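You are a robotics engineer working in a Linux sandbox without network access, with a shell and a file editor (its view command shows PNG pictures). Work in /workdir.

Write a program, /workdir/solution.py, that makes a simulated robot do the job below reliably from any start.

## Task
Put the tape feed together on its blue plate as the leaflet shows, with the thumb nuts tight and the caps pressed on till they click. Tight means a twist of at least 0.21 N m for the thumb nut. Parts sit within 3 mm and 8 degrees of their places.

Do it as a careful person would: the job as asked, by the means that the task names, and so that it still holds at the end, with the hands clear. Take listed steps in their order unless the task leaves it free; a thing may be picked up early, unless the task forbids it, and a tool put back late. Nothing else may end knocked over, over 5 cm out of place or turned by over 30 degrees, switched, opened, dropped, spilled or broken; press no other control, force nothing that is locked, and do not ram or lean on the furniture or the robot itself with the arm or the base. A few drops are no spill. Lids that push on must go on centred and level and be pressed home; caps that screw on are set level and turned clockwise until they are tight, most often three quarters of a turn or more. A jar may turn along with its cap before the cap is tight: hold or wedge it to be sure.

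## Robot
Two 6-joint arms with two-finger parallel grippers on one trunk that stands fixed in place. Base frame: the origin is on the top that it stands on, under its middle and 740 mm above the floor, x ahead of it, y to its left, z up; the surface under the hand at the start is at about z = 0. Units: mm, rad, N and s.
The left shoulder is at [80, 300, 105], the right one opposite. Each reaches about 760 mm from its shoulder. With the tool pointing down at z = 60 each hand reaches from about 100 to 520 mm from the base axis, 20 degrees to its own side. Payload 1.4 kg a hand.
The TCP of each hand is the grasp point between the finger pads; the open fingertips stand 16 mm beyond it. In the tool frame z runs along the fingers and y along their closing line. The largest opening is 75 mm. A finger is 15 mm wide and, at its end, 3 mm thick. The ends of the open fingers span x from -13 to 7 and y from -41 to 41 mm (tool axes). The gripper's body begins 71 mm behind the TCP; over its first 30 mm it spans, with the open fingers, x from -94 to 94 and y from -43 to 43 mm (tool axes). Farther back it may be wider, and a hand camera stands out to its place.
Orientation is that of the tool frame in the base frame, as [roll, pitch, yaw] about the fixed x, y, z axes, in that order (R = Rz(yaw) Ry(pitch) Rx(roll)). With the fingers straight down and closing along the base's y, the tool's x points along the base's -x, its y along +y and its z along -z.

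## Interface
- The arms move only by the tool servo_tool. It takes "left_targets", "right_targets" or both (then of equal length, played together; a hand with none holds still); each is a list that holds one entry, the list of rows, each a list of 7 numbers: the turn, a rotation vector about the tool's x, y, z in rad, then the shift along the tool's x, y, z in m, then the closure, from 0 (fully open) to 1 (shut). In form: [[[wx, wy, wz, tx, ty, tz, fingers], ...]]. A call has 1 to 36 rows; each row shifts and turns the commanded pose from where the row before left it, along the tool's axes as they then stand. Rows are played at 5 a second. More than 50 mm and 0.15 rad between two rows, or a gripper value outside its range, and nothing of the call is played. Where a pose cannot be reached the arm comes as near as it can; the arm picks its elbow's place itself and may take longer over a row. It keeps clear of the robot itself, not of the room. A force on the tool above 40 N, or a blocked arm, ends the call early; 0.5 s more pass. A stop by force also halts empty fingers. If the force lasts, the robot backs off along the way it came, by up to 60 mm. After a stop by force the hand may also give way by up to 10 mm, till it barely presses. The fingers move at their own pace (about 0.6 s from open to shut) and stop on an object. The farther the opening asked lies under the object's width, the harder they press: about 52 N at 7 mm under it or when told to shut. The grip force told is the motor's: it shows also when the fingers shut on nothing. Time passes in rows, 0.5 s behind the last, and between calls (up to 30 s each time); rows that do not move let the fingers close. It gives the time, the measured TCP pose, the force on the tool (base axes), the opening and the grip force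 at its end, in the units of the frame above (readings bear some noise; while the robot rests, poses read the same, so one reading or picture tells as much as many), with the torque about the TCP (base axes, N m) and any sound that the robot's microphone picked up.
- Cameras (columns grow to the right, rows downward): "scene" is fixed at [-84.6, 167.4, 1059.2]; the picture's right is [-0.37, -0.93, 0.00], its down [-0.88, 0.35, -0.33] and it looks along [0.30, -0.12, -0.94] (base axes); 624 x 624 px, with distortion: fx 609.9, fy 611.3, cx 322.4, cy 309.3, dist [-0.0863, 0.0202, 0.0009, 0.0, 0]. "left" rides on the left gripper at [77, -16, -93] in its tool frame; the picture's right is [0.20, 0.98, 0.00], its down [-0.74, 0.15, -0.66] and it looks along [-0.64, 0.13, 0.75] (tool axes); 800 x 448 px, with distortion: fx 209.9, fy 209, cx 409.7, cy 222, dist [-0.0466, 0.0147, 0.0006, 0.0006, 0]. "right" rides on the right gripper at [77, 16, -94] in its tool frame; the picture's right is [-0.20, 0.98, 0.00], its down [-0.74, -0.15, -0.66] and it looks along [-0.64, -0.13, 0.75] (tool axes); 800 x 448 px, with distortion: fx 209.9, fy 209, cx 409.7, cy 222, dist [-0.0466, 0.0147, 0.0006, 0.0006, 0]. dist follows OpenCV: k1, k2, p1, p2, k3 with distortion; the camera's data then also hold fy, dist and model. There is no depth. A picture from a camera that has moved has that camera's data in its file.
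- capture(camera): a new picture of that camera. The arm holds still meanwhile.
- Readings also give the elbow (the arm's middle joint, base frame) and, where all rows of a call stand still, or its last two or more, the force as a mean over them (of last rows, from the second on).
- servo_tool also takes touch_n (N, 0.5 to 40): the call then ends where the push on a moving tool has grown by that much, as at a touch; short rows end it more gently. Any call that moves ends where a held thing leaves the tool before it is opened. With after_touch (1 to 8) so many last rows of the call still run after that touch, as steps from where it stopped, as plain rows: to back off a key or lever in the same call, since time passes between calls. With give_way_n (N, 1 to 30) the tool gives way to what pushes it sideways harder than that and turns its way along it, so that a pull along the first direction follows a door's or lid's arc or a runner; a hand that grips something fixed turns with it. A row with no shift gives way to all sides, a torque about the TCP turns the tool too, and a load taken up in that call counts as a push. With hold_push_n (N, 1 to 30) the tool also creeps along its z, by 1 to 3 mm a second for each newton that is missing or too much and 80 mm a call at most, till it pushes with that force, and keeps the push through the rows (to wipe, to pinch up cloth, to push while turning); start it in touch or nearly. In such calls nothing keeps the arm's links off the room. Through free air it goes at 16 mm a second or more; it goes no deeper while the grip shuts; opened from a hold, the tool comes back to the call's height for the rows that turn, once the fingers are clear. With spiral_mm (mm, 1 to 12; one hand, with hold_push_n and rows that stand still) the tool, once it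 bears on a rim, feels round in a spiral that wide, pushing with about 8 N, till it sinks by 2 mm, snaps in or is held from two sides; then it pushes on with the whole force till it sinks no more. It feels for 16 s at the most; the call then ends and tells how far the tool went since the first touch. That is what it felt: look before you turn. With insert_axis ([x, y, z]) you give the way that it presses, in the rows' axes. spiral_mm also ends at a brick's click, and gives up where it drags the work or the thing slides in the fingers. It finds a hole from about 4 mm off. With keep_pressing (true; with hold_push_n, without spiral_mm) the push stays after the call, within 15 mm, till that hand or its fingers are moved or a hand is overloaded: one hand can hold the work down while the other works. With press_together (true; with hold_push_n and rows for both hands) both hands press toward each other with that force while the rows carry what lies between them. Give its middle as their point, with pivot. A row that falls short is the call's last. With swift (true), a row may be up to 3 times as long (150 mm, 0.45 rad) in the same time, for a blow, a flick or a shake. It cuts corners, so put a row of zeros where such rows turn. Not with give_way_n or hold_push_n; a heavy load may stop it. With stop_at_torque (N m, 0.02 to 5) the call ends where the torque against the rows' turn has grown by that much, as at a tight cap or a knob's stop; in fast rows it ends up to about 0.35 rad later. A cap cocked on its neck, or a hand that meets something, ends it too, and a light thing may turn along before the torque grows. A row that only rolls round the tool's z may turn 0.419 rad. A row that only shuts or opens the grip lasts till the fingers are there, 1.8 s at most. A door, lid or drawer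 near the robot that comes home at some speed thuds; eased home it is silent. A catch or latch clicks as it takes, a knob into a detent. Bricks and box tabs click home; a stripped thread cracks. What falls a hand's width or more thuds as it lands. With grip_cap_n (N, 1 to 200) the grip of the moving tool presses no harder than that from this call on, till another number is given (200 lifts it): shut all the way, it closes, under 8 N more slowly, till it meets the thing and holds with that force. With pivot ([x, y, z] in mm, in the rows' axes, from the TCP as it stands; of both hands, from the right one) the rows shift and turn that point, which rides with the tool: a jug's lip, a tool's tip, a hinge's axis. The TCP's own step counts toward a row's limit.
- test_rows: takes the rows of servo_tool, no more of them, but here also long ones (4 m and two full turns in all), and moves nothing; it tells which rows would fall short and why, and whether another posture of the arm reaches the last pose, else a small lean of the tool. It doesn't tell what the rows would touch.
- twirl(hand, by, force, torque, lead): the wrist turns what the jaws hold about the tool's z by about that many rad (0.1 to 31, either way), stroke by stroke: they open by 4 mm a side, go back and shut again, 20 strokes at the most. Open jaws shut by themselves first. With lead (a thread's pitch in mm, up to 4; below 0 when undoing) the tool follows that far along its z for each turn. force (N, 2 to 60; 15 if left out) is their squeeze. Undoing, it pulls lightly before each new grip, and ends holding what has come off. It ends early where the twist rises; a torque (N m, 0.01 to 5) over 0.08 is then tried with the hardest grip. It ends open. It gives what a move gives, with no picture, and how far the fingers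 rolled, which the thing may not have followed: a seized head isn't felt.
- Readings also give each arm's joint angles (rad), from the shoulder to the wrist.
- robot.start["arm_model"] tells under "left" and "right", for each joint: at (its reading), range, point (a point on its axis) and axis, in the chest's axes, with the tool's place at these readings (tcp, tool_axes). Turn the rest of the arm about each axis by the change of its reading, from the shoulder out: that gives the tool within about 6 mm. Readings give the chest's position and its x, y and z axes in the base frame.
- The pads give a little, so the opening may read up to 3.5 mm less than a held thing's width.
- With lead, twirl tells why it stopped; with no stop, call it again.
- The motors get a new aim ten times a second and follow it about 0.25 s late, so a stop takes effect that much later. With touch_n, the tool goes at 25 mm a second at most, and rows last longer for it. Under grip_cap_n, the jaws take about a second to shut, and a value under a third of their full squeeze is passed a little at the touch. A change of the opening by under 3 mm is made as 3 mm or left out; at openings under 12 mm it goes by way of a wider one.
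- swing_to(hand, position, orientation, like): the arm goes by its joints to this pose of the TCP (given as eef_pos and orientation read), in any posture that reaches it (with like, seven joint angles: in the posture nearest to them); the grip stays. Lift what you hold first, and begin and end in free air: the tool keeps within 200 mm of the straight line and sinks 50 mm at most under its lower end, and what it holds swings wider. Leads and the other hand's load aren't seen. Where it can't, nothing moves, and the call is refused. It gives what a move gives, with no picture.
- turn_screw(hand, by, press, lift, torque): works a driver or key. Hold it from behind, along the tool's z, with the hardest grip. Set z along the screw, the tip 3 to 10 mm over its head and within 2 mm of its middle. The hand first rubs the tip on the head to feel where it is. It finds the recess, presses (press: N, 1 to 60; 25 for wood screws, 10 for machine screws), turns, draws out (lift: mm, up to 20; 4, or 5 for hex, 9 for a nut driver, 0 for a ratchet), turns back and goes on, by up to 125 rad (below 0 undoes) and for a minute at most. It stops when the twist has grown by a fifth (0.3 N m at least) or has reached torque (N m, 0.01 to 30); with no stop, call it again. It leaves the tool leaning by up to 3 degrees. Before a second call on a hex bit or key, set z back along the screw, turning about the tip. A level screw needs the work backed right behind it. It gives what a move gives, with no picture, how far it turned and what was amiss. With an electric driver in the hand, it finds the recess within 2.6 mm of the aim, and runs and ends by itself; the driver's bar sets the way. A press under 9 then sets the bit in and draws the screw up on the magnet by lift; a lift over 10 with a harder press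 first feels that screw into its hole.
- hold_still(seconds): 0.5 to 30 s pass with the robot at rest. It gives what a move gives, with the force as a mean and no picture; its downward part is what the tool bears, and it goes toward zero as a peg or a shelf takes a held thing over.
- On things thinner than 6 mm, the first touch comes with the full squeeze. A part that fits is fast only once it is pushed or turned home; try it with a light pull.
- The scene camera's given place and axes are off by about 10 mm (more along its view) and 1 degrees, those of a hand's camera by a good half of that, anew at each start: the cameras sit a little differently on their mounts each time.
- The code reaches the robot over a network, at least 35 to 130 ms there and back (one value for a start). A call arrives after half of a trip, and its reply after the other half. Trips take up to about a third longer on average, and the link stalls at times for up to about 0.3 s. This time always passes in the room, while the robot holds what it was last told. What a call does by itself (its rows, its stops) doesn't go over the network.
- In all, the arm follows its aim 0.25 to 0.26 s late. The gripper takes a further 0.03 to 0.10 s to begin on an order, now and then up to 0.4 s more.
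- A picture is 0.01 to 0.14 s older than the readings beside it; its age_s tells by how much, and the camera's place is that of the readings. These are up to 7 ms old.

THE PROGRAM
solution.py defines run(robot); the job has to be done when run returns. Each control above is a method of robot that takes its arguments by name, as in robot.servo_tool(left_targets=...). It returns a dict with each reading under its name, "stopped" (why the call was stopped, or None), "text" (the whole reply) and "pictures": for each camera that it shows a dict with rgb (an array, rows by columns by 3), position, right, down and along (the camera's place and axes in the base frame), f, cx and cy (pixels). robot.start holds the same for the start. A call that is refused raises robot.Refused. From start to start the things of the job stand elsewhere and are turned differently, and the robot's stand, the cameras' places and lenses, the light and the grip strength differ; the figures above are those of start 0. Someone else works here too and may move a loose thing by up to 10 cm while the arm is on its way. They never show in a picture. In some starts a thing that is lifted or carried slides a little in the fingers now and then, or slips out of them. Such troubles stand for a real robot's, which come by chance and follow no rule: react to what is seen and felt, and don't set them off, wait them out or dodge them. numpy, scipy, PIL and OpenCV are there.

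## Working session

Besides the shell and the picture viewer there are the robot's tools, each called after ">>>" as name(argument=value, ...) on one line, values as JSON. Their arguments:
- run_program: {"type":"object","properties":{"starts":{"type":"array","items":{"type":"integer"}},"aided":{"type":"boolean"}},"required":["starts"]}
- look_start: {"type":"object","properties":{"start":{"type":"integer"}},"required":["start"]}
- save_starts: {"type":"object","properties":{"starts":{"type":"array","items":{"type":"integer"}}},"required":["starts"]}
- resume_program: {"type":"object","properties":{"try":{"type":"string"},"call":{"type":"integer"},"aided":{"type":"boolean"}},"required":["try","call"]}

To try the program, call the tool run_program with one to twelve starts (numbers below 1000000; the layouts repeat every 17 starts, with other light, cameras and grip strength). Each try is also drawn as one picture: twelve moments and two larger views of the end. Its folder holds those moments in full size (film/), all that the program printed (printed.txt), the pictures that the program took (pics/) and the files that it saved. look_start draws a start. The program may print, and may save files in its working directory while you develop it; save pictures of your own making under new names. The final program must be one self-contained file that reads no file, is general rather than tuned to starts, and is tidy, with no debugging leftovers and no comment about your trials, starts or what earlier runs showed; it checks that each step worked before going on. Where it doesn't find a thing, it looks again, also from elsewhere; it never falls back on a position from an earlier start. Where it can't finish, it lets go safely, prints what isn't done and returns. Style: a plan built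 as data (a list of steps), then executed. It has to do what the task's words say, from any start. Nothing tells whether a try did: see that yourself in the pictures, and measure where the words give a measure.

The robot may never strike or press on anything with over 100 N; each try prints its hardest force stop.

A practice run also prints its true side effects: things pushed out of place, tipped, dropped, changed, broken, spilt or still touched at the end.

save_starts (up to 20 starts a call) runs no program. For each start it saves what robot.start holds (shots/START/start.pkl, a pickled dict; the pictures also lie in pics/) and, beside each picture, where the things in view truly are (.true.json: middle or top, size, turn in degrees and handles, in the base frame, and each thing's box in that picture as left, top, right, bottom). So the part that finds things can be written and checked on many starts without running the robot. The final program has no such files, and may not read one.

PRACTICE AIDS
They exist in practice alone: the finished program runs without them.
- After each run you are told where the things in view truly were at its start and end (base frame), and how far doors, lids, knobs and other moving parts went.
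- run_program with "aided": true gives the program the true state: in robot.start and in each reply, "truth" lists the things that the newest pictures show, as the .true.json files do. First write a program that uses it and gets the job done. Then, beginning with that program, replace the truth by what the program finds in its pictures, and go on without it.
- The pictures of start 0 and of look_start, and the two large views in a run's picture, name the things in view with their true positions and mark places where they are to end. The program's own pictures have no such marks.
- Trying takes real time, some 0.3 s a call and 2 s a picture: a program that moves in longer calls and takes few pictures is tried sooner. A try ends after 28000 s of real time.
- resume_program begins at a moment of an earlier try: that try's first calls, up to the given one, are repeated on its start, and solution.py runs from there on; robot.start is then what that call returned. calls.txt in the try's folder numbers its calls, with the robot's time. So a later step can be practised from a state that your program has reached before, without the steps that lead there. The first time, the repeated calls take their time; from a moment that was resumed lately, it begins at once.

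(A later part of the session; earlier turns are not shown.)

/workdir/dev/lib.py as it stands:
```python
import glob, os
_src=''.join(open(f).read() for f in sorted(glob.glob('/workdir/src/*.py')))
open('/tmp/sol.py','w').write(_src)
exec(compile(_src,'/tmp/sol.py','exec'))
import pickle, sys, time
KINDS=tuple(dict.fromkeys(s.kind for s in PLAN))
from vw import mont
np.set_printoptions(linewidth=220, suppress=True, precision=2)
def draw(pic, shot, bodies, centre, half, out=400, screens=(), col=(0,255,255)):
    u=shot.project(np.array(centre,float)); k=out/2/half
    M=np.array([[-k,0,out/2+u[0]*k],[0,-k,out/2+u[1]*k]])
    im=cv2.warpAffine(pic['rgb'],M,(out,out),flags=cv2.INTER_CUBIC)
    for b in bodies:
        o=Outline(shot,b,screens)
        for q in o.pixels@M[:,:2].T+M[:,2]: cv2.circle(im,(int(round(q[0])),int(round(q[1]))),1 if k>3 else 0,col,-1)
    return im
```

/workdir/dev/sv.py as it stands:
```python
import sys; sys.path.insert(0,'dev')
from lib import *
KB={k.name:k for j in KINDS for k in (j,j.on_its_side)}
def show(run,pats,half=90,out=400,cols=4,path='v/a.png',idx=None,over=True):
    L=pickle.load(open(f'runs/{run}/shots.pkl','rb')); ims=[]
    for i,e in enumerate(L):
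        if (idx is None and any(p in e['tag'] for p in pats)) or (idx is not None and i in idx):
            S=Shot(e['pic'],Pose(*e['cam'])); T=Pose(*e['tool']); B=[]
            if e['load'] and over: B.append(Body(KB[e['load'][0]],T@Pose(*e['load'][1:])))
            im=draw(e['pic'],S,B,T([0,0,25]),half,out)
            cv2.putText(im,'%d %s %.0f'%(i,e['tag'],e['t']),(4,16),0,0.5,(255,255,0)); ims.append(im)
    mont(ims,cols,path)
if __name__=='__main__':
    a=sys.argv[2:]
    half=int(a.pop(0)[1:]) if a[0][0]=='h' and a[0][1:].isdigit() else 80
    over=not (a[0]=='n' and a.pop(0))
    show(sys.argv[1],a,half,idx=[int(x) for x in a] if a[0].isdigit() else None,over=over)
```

```bash
cd /workdir && grep -n "STEP 16" runs/036_start114/log.txt; awk '/STEP 16/{f=1} f' runs/036_start114/log.txt | grep -v "      fit\|      \. " | cut -c1-260 | head -120; python dev/sv.py 036_start114 h70 126 127 144 146 153 | tail -1
```

```text
611:  1094 STEP 16 thumb nut on the near axle
  1094 STEP 16 thumb nut on the near axle
  1102    allowed_move -> cost 6.4 left lean 0.57 grip(27.5,0) from [138.7 303.2   0.1] yaw 0.31 score 0.87 to [190.   0.   0.] yaw -2.51 final False
  1107     shot 118 16:pick_up
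  1107    take_in thumb nut 139,305 1.00
  1111     shot 119 16:pick_up
  1113    take_hold off [-2.  -0.4  0.4] op 26.6 43.2
  1114     shot 120 16:pick_up
  1114    pick_up -> None
  1129    lower -> 1.01
  1131    set_down -> None
  1131    allowed_move -> cost 0.5 left lean 0.12 grip(27.5,0) from [190.   0.   0.] yaw -1.16 score 1.00 to [284.8 -48.8  54.6] yaw -1.00 final True
  1136     shot 121 16:pick_up
  1136    take_in thumb nut 191,2 0.95
  1139     shot 122 16:pick_up
  1144    take_hold off [0.5 0.5 0.2] op 26.6 50.6
  1145     shot 123 16:pick_up
  1145    pick_up -> None
  1148     >> stopped in row 6 (left hand): the held thing left the tool; the commanded pose is now the measured one ['stopped in row 6 (left hand): the held thing left the tool; the commanded pose is now the measured one']
  1148    thread_on !! Slip('the thumb nut slipped out of the fingers')
  1149    recover -> None
  1151     shot 124 16:height_on_post
  1151    height_on_post -> None
  1154     shot 125 16:height_on_post
  1154    height_on_post -> None
  1158     shot 126 16:height_on_post
  1158    height_on_post -> None
  1164    take_in thumb nut on its side 221,-41 0.63
  1164    survey -> None
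  1164    take_in thumb nut on its side 223,-36 0.73
  1164    survey -> None
  1164    search -> None
  1164    allowed_move -> cost 11.6 left lean 0.00 grip(27.5,0,slant,tight,LYING) from [225.4 -36.2   0.4] yaw -1.55 score 0.73 to [190. 100.   0.] yaw -2.09 final False
  1176     shot 127 16:pick_up
  1176    take_in thumb nut 227,-35 0.58
  1176    pick_up !! Mishap('the thumb nut on its side is not where it was seen before')
  1178    recover -> None
  1184    take_in thumb nut on its side 223,-42 0.65
  1184    survey -> None
  1191     shot 128 16:search
  1191    take_in thumb nut on its side 224,-34 0.57
  1194     shot 129 16:search
  1194    take_in 
  1196     shot 130 16:search
  1196    take_in 
  1198     shot 131 16:search
  1198    take_in 
  1200     shot 132 16:search
  1200    take_in 
  1203     shot 133 16:search
  1203    take_in thumb nut on its side 224,-27 0.79
  1208     shot 134 16:search
  1208    take_in 
  1216     shot 135 16:search
  1216    take_in 
  1226     shot 136 16:search
  1226    take_in thumb nut 225,-35 0.42
  1229     shot 137 16:search
  1229    take_in 
  1232     shot 138 16:search
  1232    take_in 
  1234     shot 139 16:search
  1234    take_in 
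  1237     shot 140 16:search
  1237    take_in 
  1240     shot 141 16:search
  1240    take_in thumb nut on its side 224,-33 0.78
  1245     shot 142 16:search
  1245    take_in 
  1253     shot 143 16:search
  1253    take_in 
  1253    search -> None
  1253    allowed_move -> cost 6.1 left lean 0.24 grip(27.5,0) from [226.9 -34.7   0.4] yaw -0.03 score 0.58 to [284.8 -48.7  54.6] yaw -1.27 final True
  1266     shot 144 16:pick_up
  1266    take_in thumb nut 230,-29 0.54
  1266    pick_up !! Mishap('the thumb nut is not where it was seen before')
  1267    recover -> None
  1273    take_in thumb nut on its side 223,-36 0.73
  1273    survey -> None
  1280     shot 145 16:search
  1280    take_in thumb nut on its side 226,-29 0.71
  1280    search -> None
  1290    allowed_move -> cost 11.8 left lean 0.00 grip(27.5,0,slant,tight,LYING) from [227.7 -29.8   0.3] yaw -1.93 score 0.71 to [190. 100.   0.] yaw -2.09 final False
  1297     shot 146 16:pick_up
  1297    take_in thumb nut 226,-33 0.44
  1297    pick_up !! Mishap('the thumb nut on its side is not where it was seen before')
  1298    recover -> None
  1305    take_in thumb nut on its side 223,-41 0.68
  1305    survey -> None
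  1312     shot 147 16:search
  1312    take_in thumb nut on its side 226,-29 0.65
  1314     shot 148 16:search
  1314    take_in 
  1317     shot 149 16:search
  1317    take_in 
  1319     shot 150 16:search
  1319    take_in 
  1321     shot 151 16:search
  1321    take_in 
  1324     shot 152 16:search
  1324    take_in thumb nut on its side 224,-27 0.72
  1324    search -> None
  1324    allowed_move -> None
  1331    take_in thumb nut on its side 221,-41 0.66 | thumb nut on its side 170,516 0.41
  1331    survey -> None
  1331    search -> None
  1331    allowed_move -> cost 5.4 left lean 0.57 grip(27.5,0,LYING) from [170.5 515.9   0. ] yaw -0.42 score 0.41 to [340.  200.    5.2] yaw -0.34 final False
  1339     shot 153 16:pick_up
  1339    take_in 
  1339    pick_up !! Mishap('the thumb nut on its side is not where it was seen before')
  1340    recover -> None
  1340    allowed_move -> None
  1347    take_in thumb nut on its side 223,-37 0.74
  1347    survey -> None
  1347    search -> None
  1347    allowed_move -> None
  1347    take_in thumb nut on its side 223,-37 0.78
  1347    survey -> None
  1347    search -> None
  1347    allowed_move -> None
  1347 END
```

View /workdir/v/a.png

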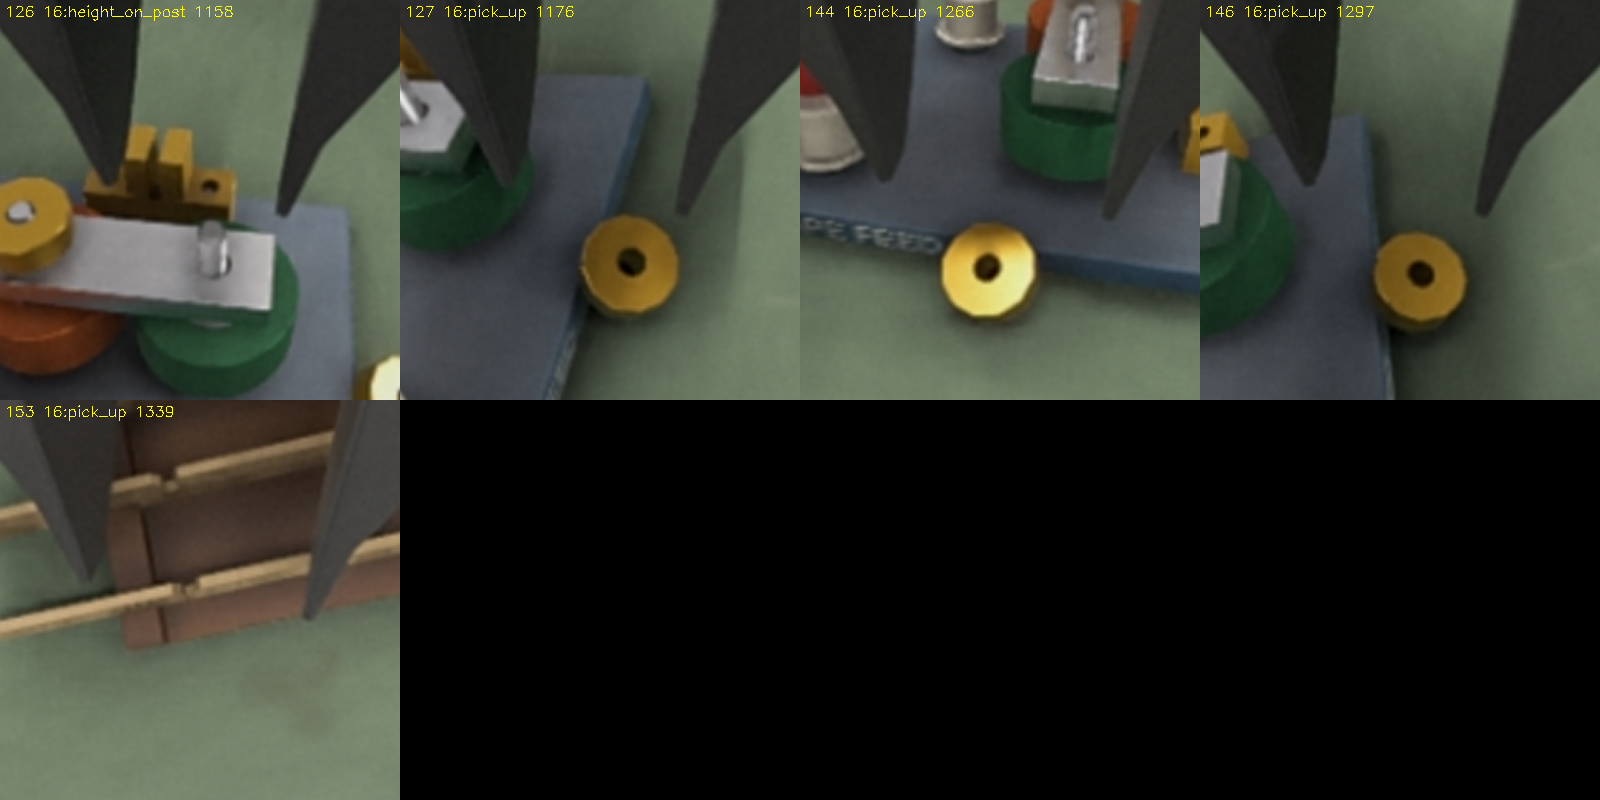

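```bash
cd /workdir && cat src/g_plan.py; sed -n 1,110p src/a_geometry.py
```

```text
# ---------------------------------------------------------------- choosing a grasp

LEANS = (0.0, 0.12, 0.24, 0.36, 0.48, 0.6, 0.7, -0.2, -0.4, -0.57)
# A part on its side is taken with one of these leans and left with the other; from there it drops upright.
RIGHTING = (-0.57, 0.7)
DETOUR = 3.0


@dataclass(eq=False)
class Hold:
    """A hand with a grip on a kind of part, and the tool's pose in that part's frame."""
    hand: Hand
    kind: Kind
    grip: Grip
    tool: Pose

    @property
    def lean(self):
        return np.pi - self.tool.tilt

    @property
    def wide(self):
        """The opening with which the fingers come down round a loose part."""
        return min(self.grip.width + self.grip.spare, WIDEST)

    @property
    def narrow(self):
        """The opening with which they leave a part."""
        return min(self.grip.width + 12, WIDEST)

    @property
    def hover(self):
        """How far above the grip the fingertips are clear of all loose parts."""
        return 54 - self.grip.tips

    @property
    def shut(self):
        return self.grip.width - (3.5 if self.kind.soft else 9)

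    @property
    def raised(self):
        """The pose in which this hold leaves a part that lay on its side to drop upright, or None."""
        if not self.kind.upright or abs(self.tool.R[0, 2] + np.sin(-RIGHTING[0] if self.grip.yaw == 0 else RIGHTING[1])) > 0.01:
            return None
        R = turn([0, RIGHTING[0] - RIGHTING[1], 0])
        return Pose(-UP * (self.kind.points @ R[2]).min(), R)

    def as_held(self):
        """The hold as the part has come to sit in the fingers."""
        return replace(self, tool=self.hand.load.pose.inverse)


def holds(hands, kind, grips):
    """All the ways to hold a part by these grips, with the tool leaning about its closing line."""
    for hand, grip, lean in itertools.product(hands, grips, LEANS):
        R = turn(UP * grip.yaw) @ leaning(0, lean) @ DOWN
        tips = UP * (grip.tips + FINGER_FRONT * abs(np.sin(lean))) - grip.back * heading(grip.yaw)
        yield Hold(hand, kind, grip, Pose(tips - R @ (0.5, 0, FINGER_TIP), R))


@dataclass
class Stance:
    """A part's pose, turned as suits the hand that takes or leaves it there, and how awkward that is."""
    cost: float = np.inf
    pose: Pose = None


def stance_cost(bench, hold, pose, rise, opening, but=None):
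    """How awkward it is to bring the hand straight down by the rise, to the part at this pose.

    What counts is joints near their ends, little room, earlier mishaps there, and a gripper that hangs low over
    places which were never seen to be bare.
    """
    hand, tool = hold.hand, pose @ hold.tool
    top = hand.solve(tool.shifted(UP * rise))
    bottom = None if top is None else hand.solve(tool, top)
    if bottom is None:
        return np.inf
    swept = np.vstack([tool(hand.hull(opening)) + UP * up for up in np.linspace(0, rise, 4)])
    room = min(clearance(swept, bench.obstacles(but), floor=pose.p[2] + hold.grip.tips),
               hand.shoulder(bottom).gap(swept, 0) + 7)
    slack = min(hand.slack(top), hand.slack(bottom))
    grudge = sum(cost for other, failed, cost in bench.spurned
                 if other is hand and np.linalg.norm(tool.twist_to(failed) / np.repeat([20, 0.15], 3)) < 1)
    low = swept[(swept[:, 2] < 50) & (np.hypot(*(swept - pose.p)[:, :2].T) > 70)]
    blind = min((1 - bench.bareness(low)).sum() / 2, 1.5) if len(low) else 0
    return 15 * max(0.12 - slack, 0) + 0.03 * max(14 - room, 0) ** 2 + grudge + blind if room > 2.5 else np.inf


def best_stance(bench, hold, spot, rise, opening, twist=Pose(), but=None, any_way=False):
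    """The handiest of the ways that a part at this spot may be taken to face, with the twist on top."""
    ahead, best = hold.hand.chain.bearing(spot.p) - hold.tool.yaw, Stance()
    if hold.kind.round or any_way:
        rolls = np.arange(-7, 8) * 0.27
    else:
        rolls = wrap(spot.yaw + np.arange(0, 2 * np.pi, hold.kind.period) - ahead)
    for roll in sorted(rolls, key=abs):
        cost = 0.5 * abs(roll) + 1.5 * hold.lean + 2 * abs(hold.grip.skew) + 4 * abs(hold.grip.slant)
        if cost > best.cost:
            break
        pose = Pose.upright(spot.p, ahead + roll) @ twist
        best = min(best, Stance(cost + stance_cost(bench, hold, pose, rise, opening, but), pose), key=lambda s: s.cost)
    return best


def at_loose_part(bench, hold, part):
    return best_stance(bench, hold, part.pose, hold.hover, hold.wide, hold.grip.twist, part)


def at_free_spot(bench, hold, spot):
    return best_stance(bench, hold, spot, hold.hover, hold.wide)


def at_post(bench, hold, step):
    """Where the part is to end. A nut needs room to be turned, too."""
    stance = best_stance(bench, hold, bench.calibration.plate @ step.place, step.entry - step.seat + 16, hold.narrow)
    if step.kind is NUT and stance.pose:
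        low, high = stroke_range(bench, hold, stance.pose)
        stance.cost += max(3.6 - (high - low), 0) ** 2 + 15 * max(hold.lean - 0.24, 0)
    return stance


def at_righting(bench, hold):
    """Where a part that lay on its side is stood up."""
    spots = handy_spots(bench, hold.kind, [hold])[:12] if hold.raised else []
    return min((best_stance(bench, hold, Pose(spot), hold.hover, hold.wide, hold.raised, any_way=True) for spot in spots),
               key=lambda stance: stance.cost, default=Stance())


def stroke_range(bench, hold, pose):
    """How far each way the hand can turn round a nut that sits at this pose."""
    points, obstacles, ends = hold.hand.hull(hold.grip.width + 18), bench.obstacles(), []

    def is_free(angle):
        tool = Pose.upright(pose.p, pose.yaw + angle) @ hold.tool
        return (all(hold.hand.solve(tool.shifted(UP * up), slack=0.06) is not None for up in (0, 10))
                and clearance(tool(points), obstacles, floor=pose.p[2] + hold.grip.tips) > 4)

    for way in (-1, 1):
        ends.append(way * 0.2 * sum(1 for _ in itertools.takewhile(is_free, way * 0.2 * np.arange(1, 20))))
    return ends


def handy_spots(bench, kind, some_holds):
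    """The free spots on the top, those first that suit all these holds and lie near the plate."""
    def awkwardness(spot):
        aside = max(abs(spot[1] - bench.calibration.plate.p[1]) - 230, 0)
        return sum(abs(flat_gap(spot, hold.hand.base) - 300) for hold in some_holds) + 4 * aside
    return sorted(bench.free_spots(kind), key=awkwardness)


def plan_spot(bench, first, second):
    """A place on the top where a part can be left from one hold and taken with another."""
    best, kind = Stance(), first.kind
    for count, spot in enumerate(handy_spots(bench, kind, [first, second])[:40]):
        for yaw in [0] if kind.round else np.arange(0, kind.period, np.pi / 6):
            leave, take = (at_free_spot(bench, hold, Pose.upright(spot, yaw)) for hold in (first, second))
            if leave.cost + take.cost < best.cost:
                best = Stance(leave.cost + take.cost, leave.pose)
        if count >= 5 and best.cost < 3:
            break
    return best


@dataclass
class Move:
    """A loose part, how to take it, and where to leave it: on its post, or on the top to be taken anew."""
    cost: float
    part: Part
    hold: Hold
    source: Pose
    target: Pose
    final: bool


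def plan_move(bench, step, parts):
    """The easiest way to bring one of these parts nearer to its post, or None."""
    kind = parts[0].shape
    gives = {hold: at_righting(bench, hold) if kind.upright else at_post(bench, hold, step)
             for hold in holds(bench.hands, kind, kind.grips)}
    takes = [(at_loose_part(bench, hold, part), hold, part) for part in parts for hold in gives]
    moves = [Move(take.cost + gives[hold].cost + 0.3 * (hold.hand not in bench.out) + 2 * (1 - part.score),
                  part, hold, take.pose, gives[hold].pose, not kind.upright) for take, hold, part in takes]
    if min(take.cost for take, _, _ in takes) > DETOUR:
        takes += [(at_loose_part(bench, hold, part), hold, part)
                  for part in parts for hold in holds(bench.hands, kind, kind.makeshifts)]
    take, first, part = min(takes, key=lambda entry: entry[0].cost)
    second = min(gives, key=lambda hold: gives[hold].cost)
    detour = take.cost + gives[second].cost + DETOUR
    if detour + 1 < min(move.cost for move in moves):
        spot = plan_spot(bench, first, second)
        moves.append(Move(detour + spot.cost, part, first, take.pose, spot.pose, False))
    return min((move for move in moves if move.cost < np.inf), key=lambda move: move.cost, default=None)


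def allowed_move(bench, step, parts):
    """The easiest move with which the arm keeps clear of the robot itself, or None."""
    for _ in range(20):
        move = plan_move(bench, step, parts)
        if move is None:
            break
        hand, tool = move.hold.hand, move.source @ move.hold.tool
        bench.park(keep=hand)
        hand.asked = move.hold.wide
        if hand.keeps_clear(tool.shifted(UP * move.hold.hover), tool):
            return move
        bench.spurned.append((hand, tool, np.inf))
    return None


"""Puts the tape feed together on its blue plate, in the order of the leaflet.

Lengths are in mm and angles in rad. Things are found by fitting their outlines to the pictures.
The plate, whose shape is known, serves to work out where each hand truly is.
"""
import itertools
from contextlib import suppress
from dataclasses import dataclass, field, replace
from functools import cache, cached_property

import cv2
import numpy as np

UP = np.array([0.0, 0.0, 1.0])
AMPLE = 20.0


# ---------------------------------------------------------------- poses and shapes

def turn(vector):
    """Rotation matrix of a rotation vector."""
    return cv2.Rodrigues(np.asarray(vector, float))[0]


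def turn_vector(R):
    """Rotation vector of a rotation matrix."""
    axis = np.array([R[2, 1] - R[1, 2], R[0, 2] - R[2, 0], R[1, 0] - R[0, 1]]) / 2
    sine, cosine = np.linalg.norm(axis), (np.trace(R) - 1) / 2
    if cosine < -0.99:
        return cv2.Rodrigues(R)[0].ravel()
    return axis * (np.arctan2(sine, cosine) / sine if sine > 1e-9 else 1.0)


def turn_onto(a, b):
    """The shortest rotation that takes the unit vector a to the unit vector b."""
    axis = np.cross(a, b)
    sine = np.linalg.norm(axis)
    return turn(axis / sine * np.arctan2(sine, a @ b)) if sine > 1e-9 else np.eye(3)


def wrap(angle, period=2 * np.pi):
    return (angle + period / 2) % period - period / 2


def unit(v):
    return v / np.maximum(np.linalg.norm(v, axis=-1, keepdims=True), 1e-9)


def heading(bearing):
    return np.array([np.cos(bearing), np.sin(bearing), 0.0])


def flat_gap(a, b):
    """Distance between two points as seen from above."""
    return float(np.hypot(a[0] - b[0], a[1] - b[1]))


class Pose:
    """A rigid placing: a @ b chains two of them, and pose(points) maps points."""

    def __init__(self, p=(0, 0, 0), R=None):
        self.p = np.array(p, float)
        self.R = np.eye(3) if R is None else R

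    @staticmethod
    def upright(p, yaw=0.0):
        return Pose(p, turn(UP * yaw))

    def __call__(self, points):
        return np.asarray(points, float) @ self.R.T + self.p

    def __matmul__(self, other):
        return Pose(self(other.p), self.R @ other.R)

    @property
    def inverse(self):
        return Pose(-self.p @ self.R, self.R.T)

    @property
    def yaw(self):
        return float(np.arctan2(-self.R[0, 1], self.R[1, 1]))

    @property
    def tilt(self):
        return float(np.arccos(np.clip(self.R[2, 2], -1, 1)))

    def shifted(self, by):
        return Pose(self.p + by, self.R)

    def nudged(self, twist):
        """Shifted by twist[:3] and turned by twist[3:] about its own origin, in the outer axes."""
        return Pose(self.p + twist[:3], turn(twist[3:]) @ self.R)

    def twist_to(self, other):
        return np.r_[other.p - self.p, turn_vector(other.R @ self.R.T)]


def segment(a, b, step):
    """Points and tangents along a straight edge."""
    a, b = np.array(a, float), np.array(b, float)
    count = max(1, int(np.linalg.norm(b - a) / step))
    points = a + (b - a) * ((np.arange(count) + 0.5) / count)[:, None]
    return points, np.tile(unit(b - a), (count, 1))


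def circle(x, y, z, r, step):
    """Points and tangents round a level circle."""
    count = max(10, int(2 * np.pi * r / step))
    angle = np.arange(count) * 2 * np.pi / count
    c, s = np.cos(angle), np.sin(angle)
```

```bash
cd /workdir && sed -n 110,264p src/a_geometry.py; cat src/e_hand.py
```

```text
    c, s = np.cos(angle), np.sin(angle)
    return np.c_[x + r * c, y + r * s, np.full(count, z)], np.c_[-s, c, np.zeros(count)]


@dataclass(frozen=True)
class Drum:
    """An upright cylinder."""
    r: float
    z0: float
    z1: float
    x: float = 0.0
    y: float = 0.0

    def distance(self, points):
        radial = np.hypot(points[:, 0] - self.x, points[:, 1] - self.y) - self.r
        axial = np.maximum(self.z0 - points[:, 2], points[:, 2] - self.z1)
        return np.hypot(np.maximum(radial, 0), np.maximum(axial, 0)) + np.minimum(np.maximum(radial, axial), 0)

    def cuts(self, eye, points, swell):
        """Which of the lines from the eye to the points pass through it."""
        o, d = eye[:2] - (self.x, self.y), points - eye + 1e-9
        a, b = (d[:, :2] ** 2).sum(1), d[:, :2] @ o
        square = b * b - a * (o @ o - (self.r + swell) ** 2)
        root = np.sqrt(np.maximum(square, 0))
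        ends = (np.array([[self.z0 - swell], [self.z1 + swell]]) - eye[2]) / d[:, 2]
        enter = np.maximum(np.maximum((-b - root) / a, ends.min(0)), 0)
        leave = np.minimum(np.minimum((root - b) / a, ends.max(0)), 1)
        return (square > 0) & (enter < leave)

    def edges(self, eye, step):
        found = [circle(self.x, self.y, z, self.r, step) for z in (self.z0, self.z1)]
        away = flat_gap(eye, (self.x, self.y))
        if away > self.r and self.z1 - self.z0 > 5:
            for sign in (-1, 1):
                angle = np.arctan2(eye[1] - self.y, eye[0] - self.x) + sign * np.arccos(self.r / away)
                x, y = self.x + self.r * np.cos(angle), self.y + self.r * np.sin(angle)
                found.append(segment((x, y, self.z0), (x, y, self.z1), step * 1.5))
        return found


class Dome(Drum):
    """Stands for a low dome, which shows edges only from the side."""

    def edges(self, eye, step):
        return super().edges(eye, step) if abs(unit(eye)[2]) < 0.3 else []


class Prism:
    """A convex solid between two level rectangles, each given as (x0, x1, y0, y1, z)."""

    def __init__(self, one, other):
        self.corners = np.array([[(x0, y0, z), (x1, y0, z), (x1, y1, z), (x0, y1, z)]
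                                 for x0, x1, y0, y1, z in (one, other)], float)
        a, b = self.corners
        self.z1 = max(one[4], other[4])
        normals = np.vstack([np.cross(np.roll(a, -1, 0) - a, b - a), UP, UP])
        anchors = np.vstack([a, a[0], b[0]])
        inward = ((self.corners.mean((0, 1)) - anchors) * normals).sum(1) > 0
        self.normals = unit(np.where(inward[:, None], -normals, normals))
        self.offsets = (self.normals * anchors).sum(1)

    def distance(self, points):
        return (points @ self.normals.T - self.offsets).max(1)

    def cuts(self, eye, points, swell):
        """Which of the lines from the eye to the points pass through it."""
        rate = (points - eye) @ self.normals.T + 1e-9
        meet = (self.offsets + swell - self.normals @ eye) / rate
        return np.where(rate < 0, meet, 0).max(1) < np.minimum(np.where(rate > 0, meet, 1).min(1), 1)

    def edges(self, eye, step):
        a, b = self.corners
        return [segment(p, q, step) for i in range(4)
                for p, q in ((a[i - 1], a[i]), (b[i - 1], b[i]), (a[i], b[i]))]


def block(x0, x1, y0, y1, z0, z1):
    return Prism((x0, x1, y0, y1, z0), (x0, x1, y0, y1, z1))


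class Tipped:
    """A solid that has been tipped over into a pose."""
    z1 = np.inf

    def __init__(self, solid, pose):
        self.solid, self.pose, self.back = solid, pose, pose.inverse

    def distance(self, points):
        return self.solid.distance(self.back(points))

    def cuts(self, eye, points, swell):
        return self.solid.cuts(self.back(eye), self.back(points), swell)

    def edges(self, eye, step):
        return [(self.pose(points), tangents @ self.back.R) for points, tangents in self.solid.edges(self.back(eye), step)]


@dataclass(eq=False)
class Shape:
    """Solids in their own frame, the colours they may show and the circles (x, y, z, r) drawn on them."""
    solids: list
    hues: str = 'black'
    marks: list = field(default_factory=list)

    @cached_property
    def points(self):
        return self.edges(np.zeros(3), 7)[0]

    @cached_property
    def bounds(self):
        return self.points.min(0), self.points.max(0)

    @cached_property
    def round(self):
        return all(isinstance(solid, Drum) and solid.x == solid.y == 0 for solid in self.solids)

    @property
    def height(self):
        return self.bounds[1][2]

    def cuts(self, eye, points, swell):
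        return np.any([solid.cuts(eye, points, swell) for solid in self.solids], axis=0)

    def edges(self, eye, step):
        found = [edge for solid in self.solids for edge in solid.edges(eye, step)]
        found += [circle(*mark, step) for mark in self.marks]
        return np.vstack([edge[0] for edge in found]), np.vstack([edge[1] for edge in found])


@dataclass(eq=False)
class Body:
    """A shape that stands somewhere."""
    shape: Shape
    pose: Pose

    @property
    def points(self):
        return self.pose(self.shape.points)

    @property
    def middle(self):
        return self.pose(UP * self.shape.height / 2)

    def gap(self, points, floor):
        """How near the nearest of the points comes to those of its solids that rise above the floor."""
        local, (low, high) = self.pose.inverse(points), self.shape.bounds
        local = local[((local > low - AMPLE) & (local < high + AMPLE)).all(1)]
        solids = [solid for solid in self.shape.solids if len(local) and self.pose.p[2] + solid.z1 > floor]
        return min([AMPLE] + [solid.distance(local).min() for solid in solids])

    def cuts(self, eye, points, swell):
        back = self.pose.inverse
        return self.shape.cuts(back(eye), back(points), swell)


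# ---------------------------------------------------------------- moving a hand

DOWN = np.diag([-1.0, 1.0, -1.0])
SHOULDER = Shape([block(-35, 56, -33, 33, 68, 125), block(-35, 42, -22, 22, 125, 220)])


class Mishap(Exception):
    """Something did not work out as it should."""


class Slip(Mishap):
    """A part has fallen out of the fingers."""


def leaning(bearing, lean):
    """The turn that swings the fingertips of a hanging tool toward that bearing."""
    return turn(heading(bearing - np.pi / 2) * lean)


def clearance(points, obstacles, floor=-1.0):
    return min(body.gap(points, floor) for body in obstacles)


def spaced(stops):
    """The joint readings on the way from the first stop through all the others, in short steps."""
    return np.vstack([np.linspace(a, b, int(np.abs(b - a).max() / 0.09) + 2)[1:] for a, b in zip(stops, stops[1:])])


class Hand:
    """One arm with its gripper and camera. It is given true poses, and commands those that the motors read."""

    def __init__(self, robot, side, calibration):
        self.robot, self.side, self.calibration = robot, side, calibration
        self.chain = calibration.chains[side]
        self.base = self.chain.points[0] * (1, 1, 0)
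        self.outward = np.sign(self.base[1])
        self.reply = robot.start
        self.command = self.read
        self.asked = WIDEST
        self.load = None
        self.heard = ''

    def reading(self, name):
        return self.reply[f'{self.side}_{name}']

    @property
    def read(self):
        return read_pose(self.reply, self.side)

    @property
    def angles(self):
        return np.array(self.reading('joint angles'))[JOINTS]

    @property
    def pose(self):
        return self.calibration.tool(self.side, self.read, self.angles)

    @property
    def push(self):
        """The force with which the tool bears down."""
        return self.reading('force')[2]

    def hanging(self, bearing, radius, height, roll=0.0, lean=0.0):
        """A pose of the tool, told from the arm's base."""
        return Pose(self.base + radius * heading(bearing) + height * UP,
                    leaning(bearing, lean) @ turn(UP * (bearing + roll)) @ DOWN)

    def solve(self, pose, near=None, slack=0.03):
        """The joint readings at which the tool truly has this pose, or None."""
        true = self.chain.solve(self.calibration.stand.inverse @ pose, near)
        if true is None:
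            return None
        read = true - self.calibration.errors(self.side, true)
        return read if self.slack(read) > slack else None

    def slack(self, read):
        """How far the joints are from their ends at these readings, both as read and truly."""
        return min(self.chain.slack(read), self.chain.slack(read + self.calibration.errors(self.side, read)) + 0.02)

    def as_read(self, pose):
        """How a true pose would be read."""
        angles = self.solve(pose, slack=-1)
        if angles is None:
            raise Mishap('a pose is out of reach')
        return self.chain.forward(angles)[0]

    def shoulder(self, angles):
        return Body(SHOULDER, Pose.upright(self.base, angles[0] * self.chain.axes[0, 2]))

    def hull(self, opening):
        return gripper_points(round(opening), self.outward)

    def points(self):
        """Points on the gripper and on what it holds, in the tool frame."""
        return np.vstack([self.hull(self.reading('opening')), self.load.points if self.load else self.hull(self.asked)])

    def play(self, poses, speed=200.0, rest=0, **options):
        """Takes the commanded pose through these poses. Tells whether nothing cut the move short."""
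        rows, closure = [], 1 - self.asked / WIDEST
        longest = np.array([speed / 5, 0.3 if options.get('swift') else 0.145])
        for goal in poses:
            count = int((np.linalg.norm(self.command.twist_to(goal).reshape(2, 3), axis=1) / longest).max()) + 1
            for left in range(count, 0, -1):
                shift, spin = self.command.twist_to(goal).reshape(2, 3) @ self.command.R / left
                shift, spin = shift.round(1), spin.round(4)
                rows.append([*spin, *(shift / 1000), closure])
                self.command = self.command @ Pose(shift, turn(spin))
        rows = np.array(rows + [[0, 0, 0, 0, 0, 0, closure]] * rest).tolist()
        return all(self.call(**{self.side + '_targets': [rows[first:first + 36]]}, **options)
                   for first in range(0, len(rows), 36))

    def call(self, **arguments):
        self.reply = self.robot.servo_tool(**arguments)
        text = self.reply['text']
        self.heard += ''.join(line for line in text.splitlines() if line.startswith('heard'))
        cut = bool(self.reply['stopped']) or 'now the measured' in text or 'out of reach' in text
        if cut:
            self.command = self.read
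        if self.load and ('left the tool' in text or self.reading('opening') < 10):
            name, self.load = self.load.shape.name, None
            raise Slip(f'the {name} slipped out of the fingers')
        return not cut

    def trim(self):
        """In free air: the command is known only by adding up rows, so it is drawn toward the pose that is read."""
        self.command = self.command.nudged(self.command.twist_to(self.read) / 2)

    def step_to(self, pose, **options):
        """Moves the command by as much as the tool lacks to this pose, so that the arm's lag is made up for."""
        return self.play([self.command.nudged(self.as_read(self.pose).twist_to(self.as_read(pose)))], **options)

    def settle(self, pose, within=1.0, tries=4):
        """Steps toward a pose in free air till the tool is that near it."""
        for _ in range(tries):
            miss = self.pose.twist_to(pose)
            if np.linalg.norm(miss[:3]) < within and np.linalg.norm(miss[3:]) < 0.015 * within:
                return
            if not self.step_to(pose, speed=60) or np.linalg.norm(self.reading('force')) > 20:
                raise Mishap('the hand met something')

    def rise(self, by):
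        """Goes straight up by that much, or as far as the joints allow."""
        poses = (self.pose.shifted(UP * up) for up in np.arange(by, 2, -4))
        pose = next((pose for pose in poses if self.solve(pose, slack=0.015) is not None), None)
        if pose:
            self.step_to(pose, speed=100)

    def grip(self, opening):
        self.asked = float(np.clip(opening, 0, WIDEST))
        self.play([], rest=1)
        return self.reading('opening')

    def lifted(self, pose, height):
        """Joint readings for a pose taken up to that height, leaning outward and rolled as far as the wrist needs it."""
        bearing, spot = self.chain.bearing(pose.p), np.r_[pose.p[:2], max(pose.p[2], height)]
        options = (self.solve(Pose(spot, leaning(bearing, lean) @ turn(UP * roll) @ pose.R), slack=0.06)
                   for roll in (0, 0.2, -0.2) for lean in np.arange(0, 0.7, 0.08))
        return next((angles for angles in options if angles is not None), None)

    def routes(self, goal):
        """Ways to a pose, from the lowest up, as the joint readings at their stops."""
        end = self.solve(goal, slack=0.01)
        if end is None:
            raise Mishap('a pose is out of reach')
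        for radius, height in itertools.product((None, 280), (0, 80, 115, 145, 180)):
            stops = [self.lifted(pose, height) for pose in (self.pose, goal) if pose.p[2] < height or radius]
            if radius:
                stops[1:1] = [self.lifted(self.hanging(self.chain.bearing(pose.p), radius, 130), height)
                              for pose in (self.pose, goal)]
            if all(stop is not None for stop in stops):
                yield np.array([self.angles, *stops, end])

    def bend(self, stops, lack):
        """Pushes the stops of a way about, and keeps each change that leaves it lacking less room."""
        dice, way = np.random.default_rng(0), np.vstack([stops[0], spaced(stops)])
        stops = way[np.linspace(0, len(way) - 1, 7).round().astype(int)]
        least = lack(stops)
        for _ in range(600):
            if least < 4:
                break
            trial, first = stops.copy(), dice.integers(1, 6)
            trial[first:min(first + dice.integers(1, 4), 6)] += dice.normal(0, 0.15, 6) * (dice.random(6) < 0.5)
            if min(map(self.slack, trial[1:-1])) > 0.03 and (lacking := lack(trial)) < least:
                stops, least = trial, lacking
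        return stops

    def keeps_clear(self, goal, then):
        """Whether the robot tells that it can go to a pose and on to a second one without meeting itself."""
        route = spaced(next(self.routes(goal)))[::-3][::-1]
        poses = [self.command, *(self.chain.forward(angles)[0] for angles in route), self.as_read(then)]
        steps = [a.inverse @ b for a, b in zip(poses, poses[1:])]
        rows = np.array([[*turn_vector(step.R), *(step.p / 1000), 1 - self.asked / WIDEST] for step in steps])
        return 'fall short' not in self.robot.test_rows(**{self.side + '_targets': [rows.tolist()]})['text']

    def travel(self, goal, obstacles):
        """Goes to a pose through free air, by the first way that leaves room enough."""
        points, ways = self.points(), []
        needed = min(14, *(clearance(pose(points), obstacles) - 2 for pose in (self.pose, goal)))

        def rooms(stops):
            return np.array([clearance(self.calibration.forward(self.side, angles)(points), obstacles) for angles in spaced(stops)])

        def lack(stops):
            return (np.maximum(needed - rooms(stops), 0) ** 2).sum()

        for stops in self.routes(goal):
            ways.append((lack(stops), stops))
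            if ways[-1][0] == 0:
                break
        stops = min(ways, key=lambda way: way[0])[1]
        if rooms(stops).min() < min(needed - 2, 10):
            stops = self.bend(stops, lack)
        if rooms(stops).min() < min(needed - 2, 4):
            raise Mishap('there is no free way for the hand')
        self.trim()
        if not self.play([self.chain.forward(angles)[0] for angles in spaced(stops)], rest=1):
            raise Mishap('the hand was stopped on its way')
        self.trim()

    def look(self):
        picture = self.robot.capture(camera=self.side)['pictures'][self.side]
        return Shot(picture, self.pose @ self.calibration.mount(self.side))

    def screens(self):
        """What of the hand's own hides things from its camera."""
        held = [Body(self.load.shape, self.pose @ self.load.pose)] if self.load else []
        return [Body(fingers(self.reading('opening')), self.pose)] + held

    def check_load(self, shot):
        """Finds how the held part sits between the fingers, and tells whether it could be made out.

        A soft part's size tells nothing of its distance.
        """
        kind, tool = self.load.shape, self.pose
        axes = np.kron(np.eye(2), tool.R)
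        prior = axes @ stiffness([4, 1, 0.05 if kind.soft else 3], [0.015, 0.04, 0.03]) @ axes.T
        fits = []
        for reach in (6, 20, 45):
            fits.append(best_fit(shot, Body(kind, tool @ self.load.pose), prior, self.screens()[:1], reach))
            if fits[-1].support > 0.75:
                break
        fit = max(fits, key=lambda fit: fit.support)
        if fit.support > 0.55:
            self.load.pose = tool.inverse @ fit.pose
        return fit.support > 0.55
```

```bash
cd /workdir && for d in runs/02[1-9]_* runs/03*; do [ -f $d/log.txt ] && awk -v d=$d '/STEP/{s=$0} /Slip\(/{print d, s, "|", $2; want=1} want&&/allowed_move/{print "      ", $0; want=0}' $d/log.txt; done | cut -c1-200; ls -d runs/02[1-9]_* runs/03* | wc -l
```

```text
runs/027_start19    265 STEP 5 drive roller on the near axle | pick_up
          287    allowed_move -> cost 0.8 right lean 0.00 grip(51,0) from [ 402.9 -330.8    0.2] yaw -0.36 score 0.95 to [ 331.3 -147.8   22. ] yaw -0.03 final True
runs/029_start21    253 STEP 5 drive roller on the near axle | thread_on
          285    allowed_move -> cost 1.2 right lean 0.12 grip(51,0) from [ 180.5 -342.4    0. ] yaw -0.88 score 0.99 to [276.4 -99.9  22. ] yaw 0.21 final True
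runs/029_start21    422 STEP 9 bridge on the axles | pick_up
          448    allowed_move -> cost 2.5 right lean 0.48 grip(26,0) from [ 436.3 -143.9    0.4] yaw 1.17 score 1.00 to [ 303.8 -101.    44.4] yaw -0.03 final True
runs/029_start26    202 STEP 3 platter on the spindle | thread_on
          393    allowed_move -> cost 8.6 left lean 0.12 grip(24,0,slant,tight) from [273.2  43.5   1. ] yaw -1.42 score 0.56 to [165.  50.   0.] yaw -1.17 final False
runs/031_start37    194 STEP 3 platter on the spindle | thread_on
          227    allowed_move -> cost 0.9 left lean 0.12 grip(24,0) from [348.8 225.6   0.4] yaw -0.25 score 0.97 to [379.6  88.5  20. ] yaw -0.86 final True
runs/031_start39    276 STEP 5 drive roller on the near axle | pick_up
          294    allowed_move -> cost 1.1 right lean 0.12 grip(51,0) from [211.5 -97.5   0.4] yaw 0.66 score 0.97 to [336.6 -37.5  22. ] yaw 0.22 final True
runs/036_start114    538 STEP 11 tape guide on the pins | pick_up
          579    allowed_move -> cost 3.0 right lean 0.57 grip(56.4,0,LYING) from [ 248.7 -413.9   -1.6] yaw -2.22 score 0.78 to [165.  -25.   11.5] yaw 1.21 final False
runs/036_start114   1094 STEP 16 thumb nut on the near axle | thread_on
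         1164    allowed_move -> cost 11.6 left lean 0.00 grip(27.5,0,slant,tight,LYING) from [225.4 -36.2   0.4] yaw -1.55 score 0.73 to [190. 100.   0.] yaw -2.09 final False
66
```

```bash
cd /workdir && awk '/STEP 3/{f=1} /STEP 4/{f=0} f' runs/029_start26/log.txt | grep -v "      fit\|      \. " | grep -v "take_in $" | cut -c1-200 | tail -32; cat dev/lib.py | head -40; cat mk.sh
```

```text
   371    take_in keeper 483,280 0.97 | bridge 504,111 1.00
   374     shot 70 3:search
   374    take_in keeper 484,282 0.95
   376     shot 71 3:search
   376    take_in bridge 506,112 0.97 | reel 338,270 0.88 | thumb nut 239,314 0.84
   379     shot 72 3:search
   379    take_in bridge 505,109 0.94 | cap 144,-170 0.91 | thumb nut 238,313 0.86 | reel 337,269 0.87 | guide roller 177,-45 0.75 | platter on its side 263,68 0.54 | platter on its side 258,86 0.44 |
   385     shot 73 3:search
   385    take_in bridge 502,112 0.96 | thumb nut 237,314 0.89 | reel 336,270 0.78
   393     shot 74 3:search
   393    take_in reel 338,270 0.76 | thumb nut 239,315 0.48
   393    search -> None
   393    allowed_move -> cost 8.6 left lean 0.12 grip(24,0,slant,tight) from [273.2  43.5   1. ] yaw -1.42 score 0.56 to [165.  50.   0.] yaw -1.17 final False
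   403     shot 75 3:pick_up
   403    take_in guide roller 175,-44 0.71 | platter 270,46 0.52
   406     shot 76 3:pick_up
   409    take_hold off [ 1.3 -0.1 -0.4] op 23.1 51.6
   410    pick_up -> None
   419    lower -> -1.43
   421    set_down -> None
   421    allowed_move -> cost 0.5 left lean 0.12 grip(24,0) from [165.  50.   0.] yaw -1.17 score 1.00 to [385.1  96.7  20. ] yaw -0.83 final True
   423     shot 77 3:pick_up
   423    take_in platter 166,49 0.94 | guide roller 178,-45 0.56
   427     shot 78 3:pick_up
   429    take_hold off [-1.1  0.  -0.2] op 22.8 52.0
   430     shot 79 3:pick_up
   430    pick_up -> None
   434     shot 80 3:thread_on
   447    lower -> 0.49
   447    thread_on -> [384.   95.9  20.3] yaw -0.83
   449     shot 81 3:height_on_post
   449    height_on_post -> 1.25
import glob, os
_src=''.join(open(f).read() for f in sorted(glob.glob('/workdir/src/*.py')))
open('/tmp/sol.py','w').write(_src)
exec(compile(_src,'/tmp/sol.py','exec'))
import pickle, sys, time
KINDS=tuple(dict.fromkeys(s.kind for s in PLAN))
from vw import mont
np.set_printoptions(linewidth=220, suppress=True, precision=2)
def draw(pic, shot, bodies, centre, half, out=400, screens=(), col=(0,255,255)):
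    u=shot.project(np.array(centre,float)); k=out/2/half
    M=np.array([[-k,0,out/2+u[0]*k],[0,-k,out/2+u[1]*k]])
    im=cv2.warpAffine(pic['rgb'],M,(out,out),flags=cv2.INTER_CUBIC)
    for b in bodies:
        o=Outline(shot,b,screens)
        for q in o.pixels@M[:,:2].T+M[:,2]: cv2.circle(im,(int(round(q[0])),int(round(q[1]))),1 if k>3 else 0,col,-1)
    return im
#!/bin/bash
cd /workdir; cat src/*.py "$@" > solution.py; python -c "import ast;ast.parse(open('solution.py').read())"
```

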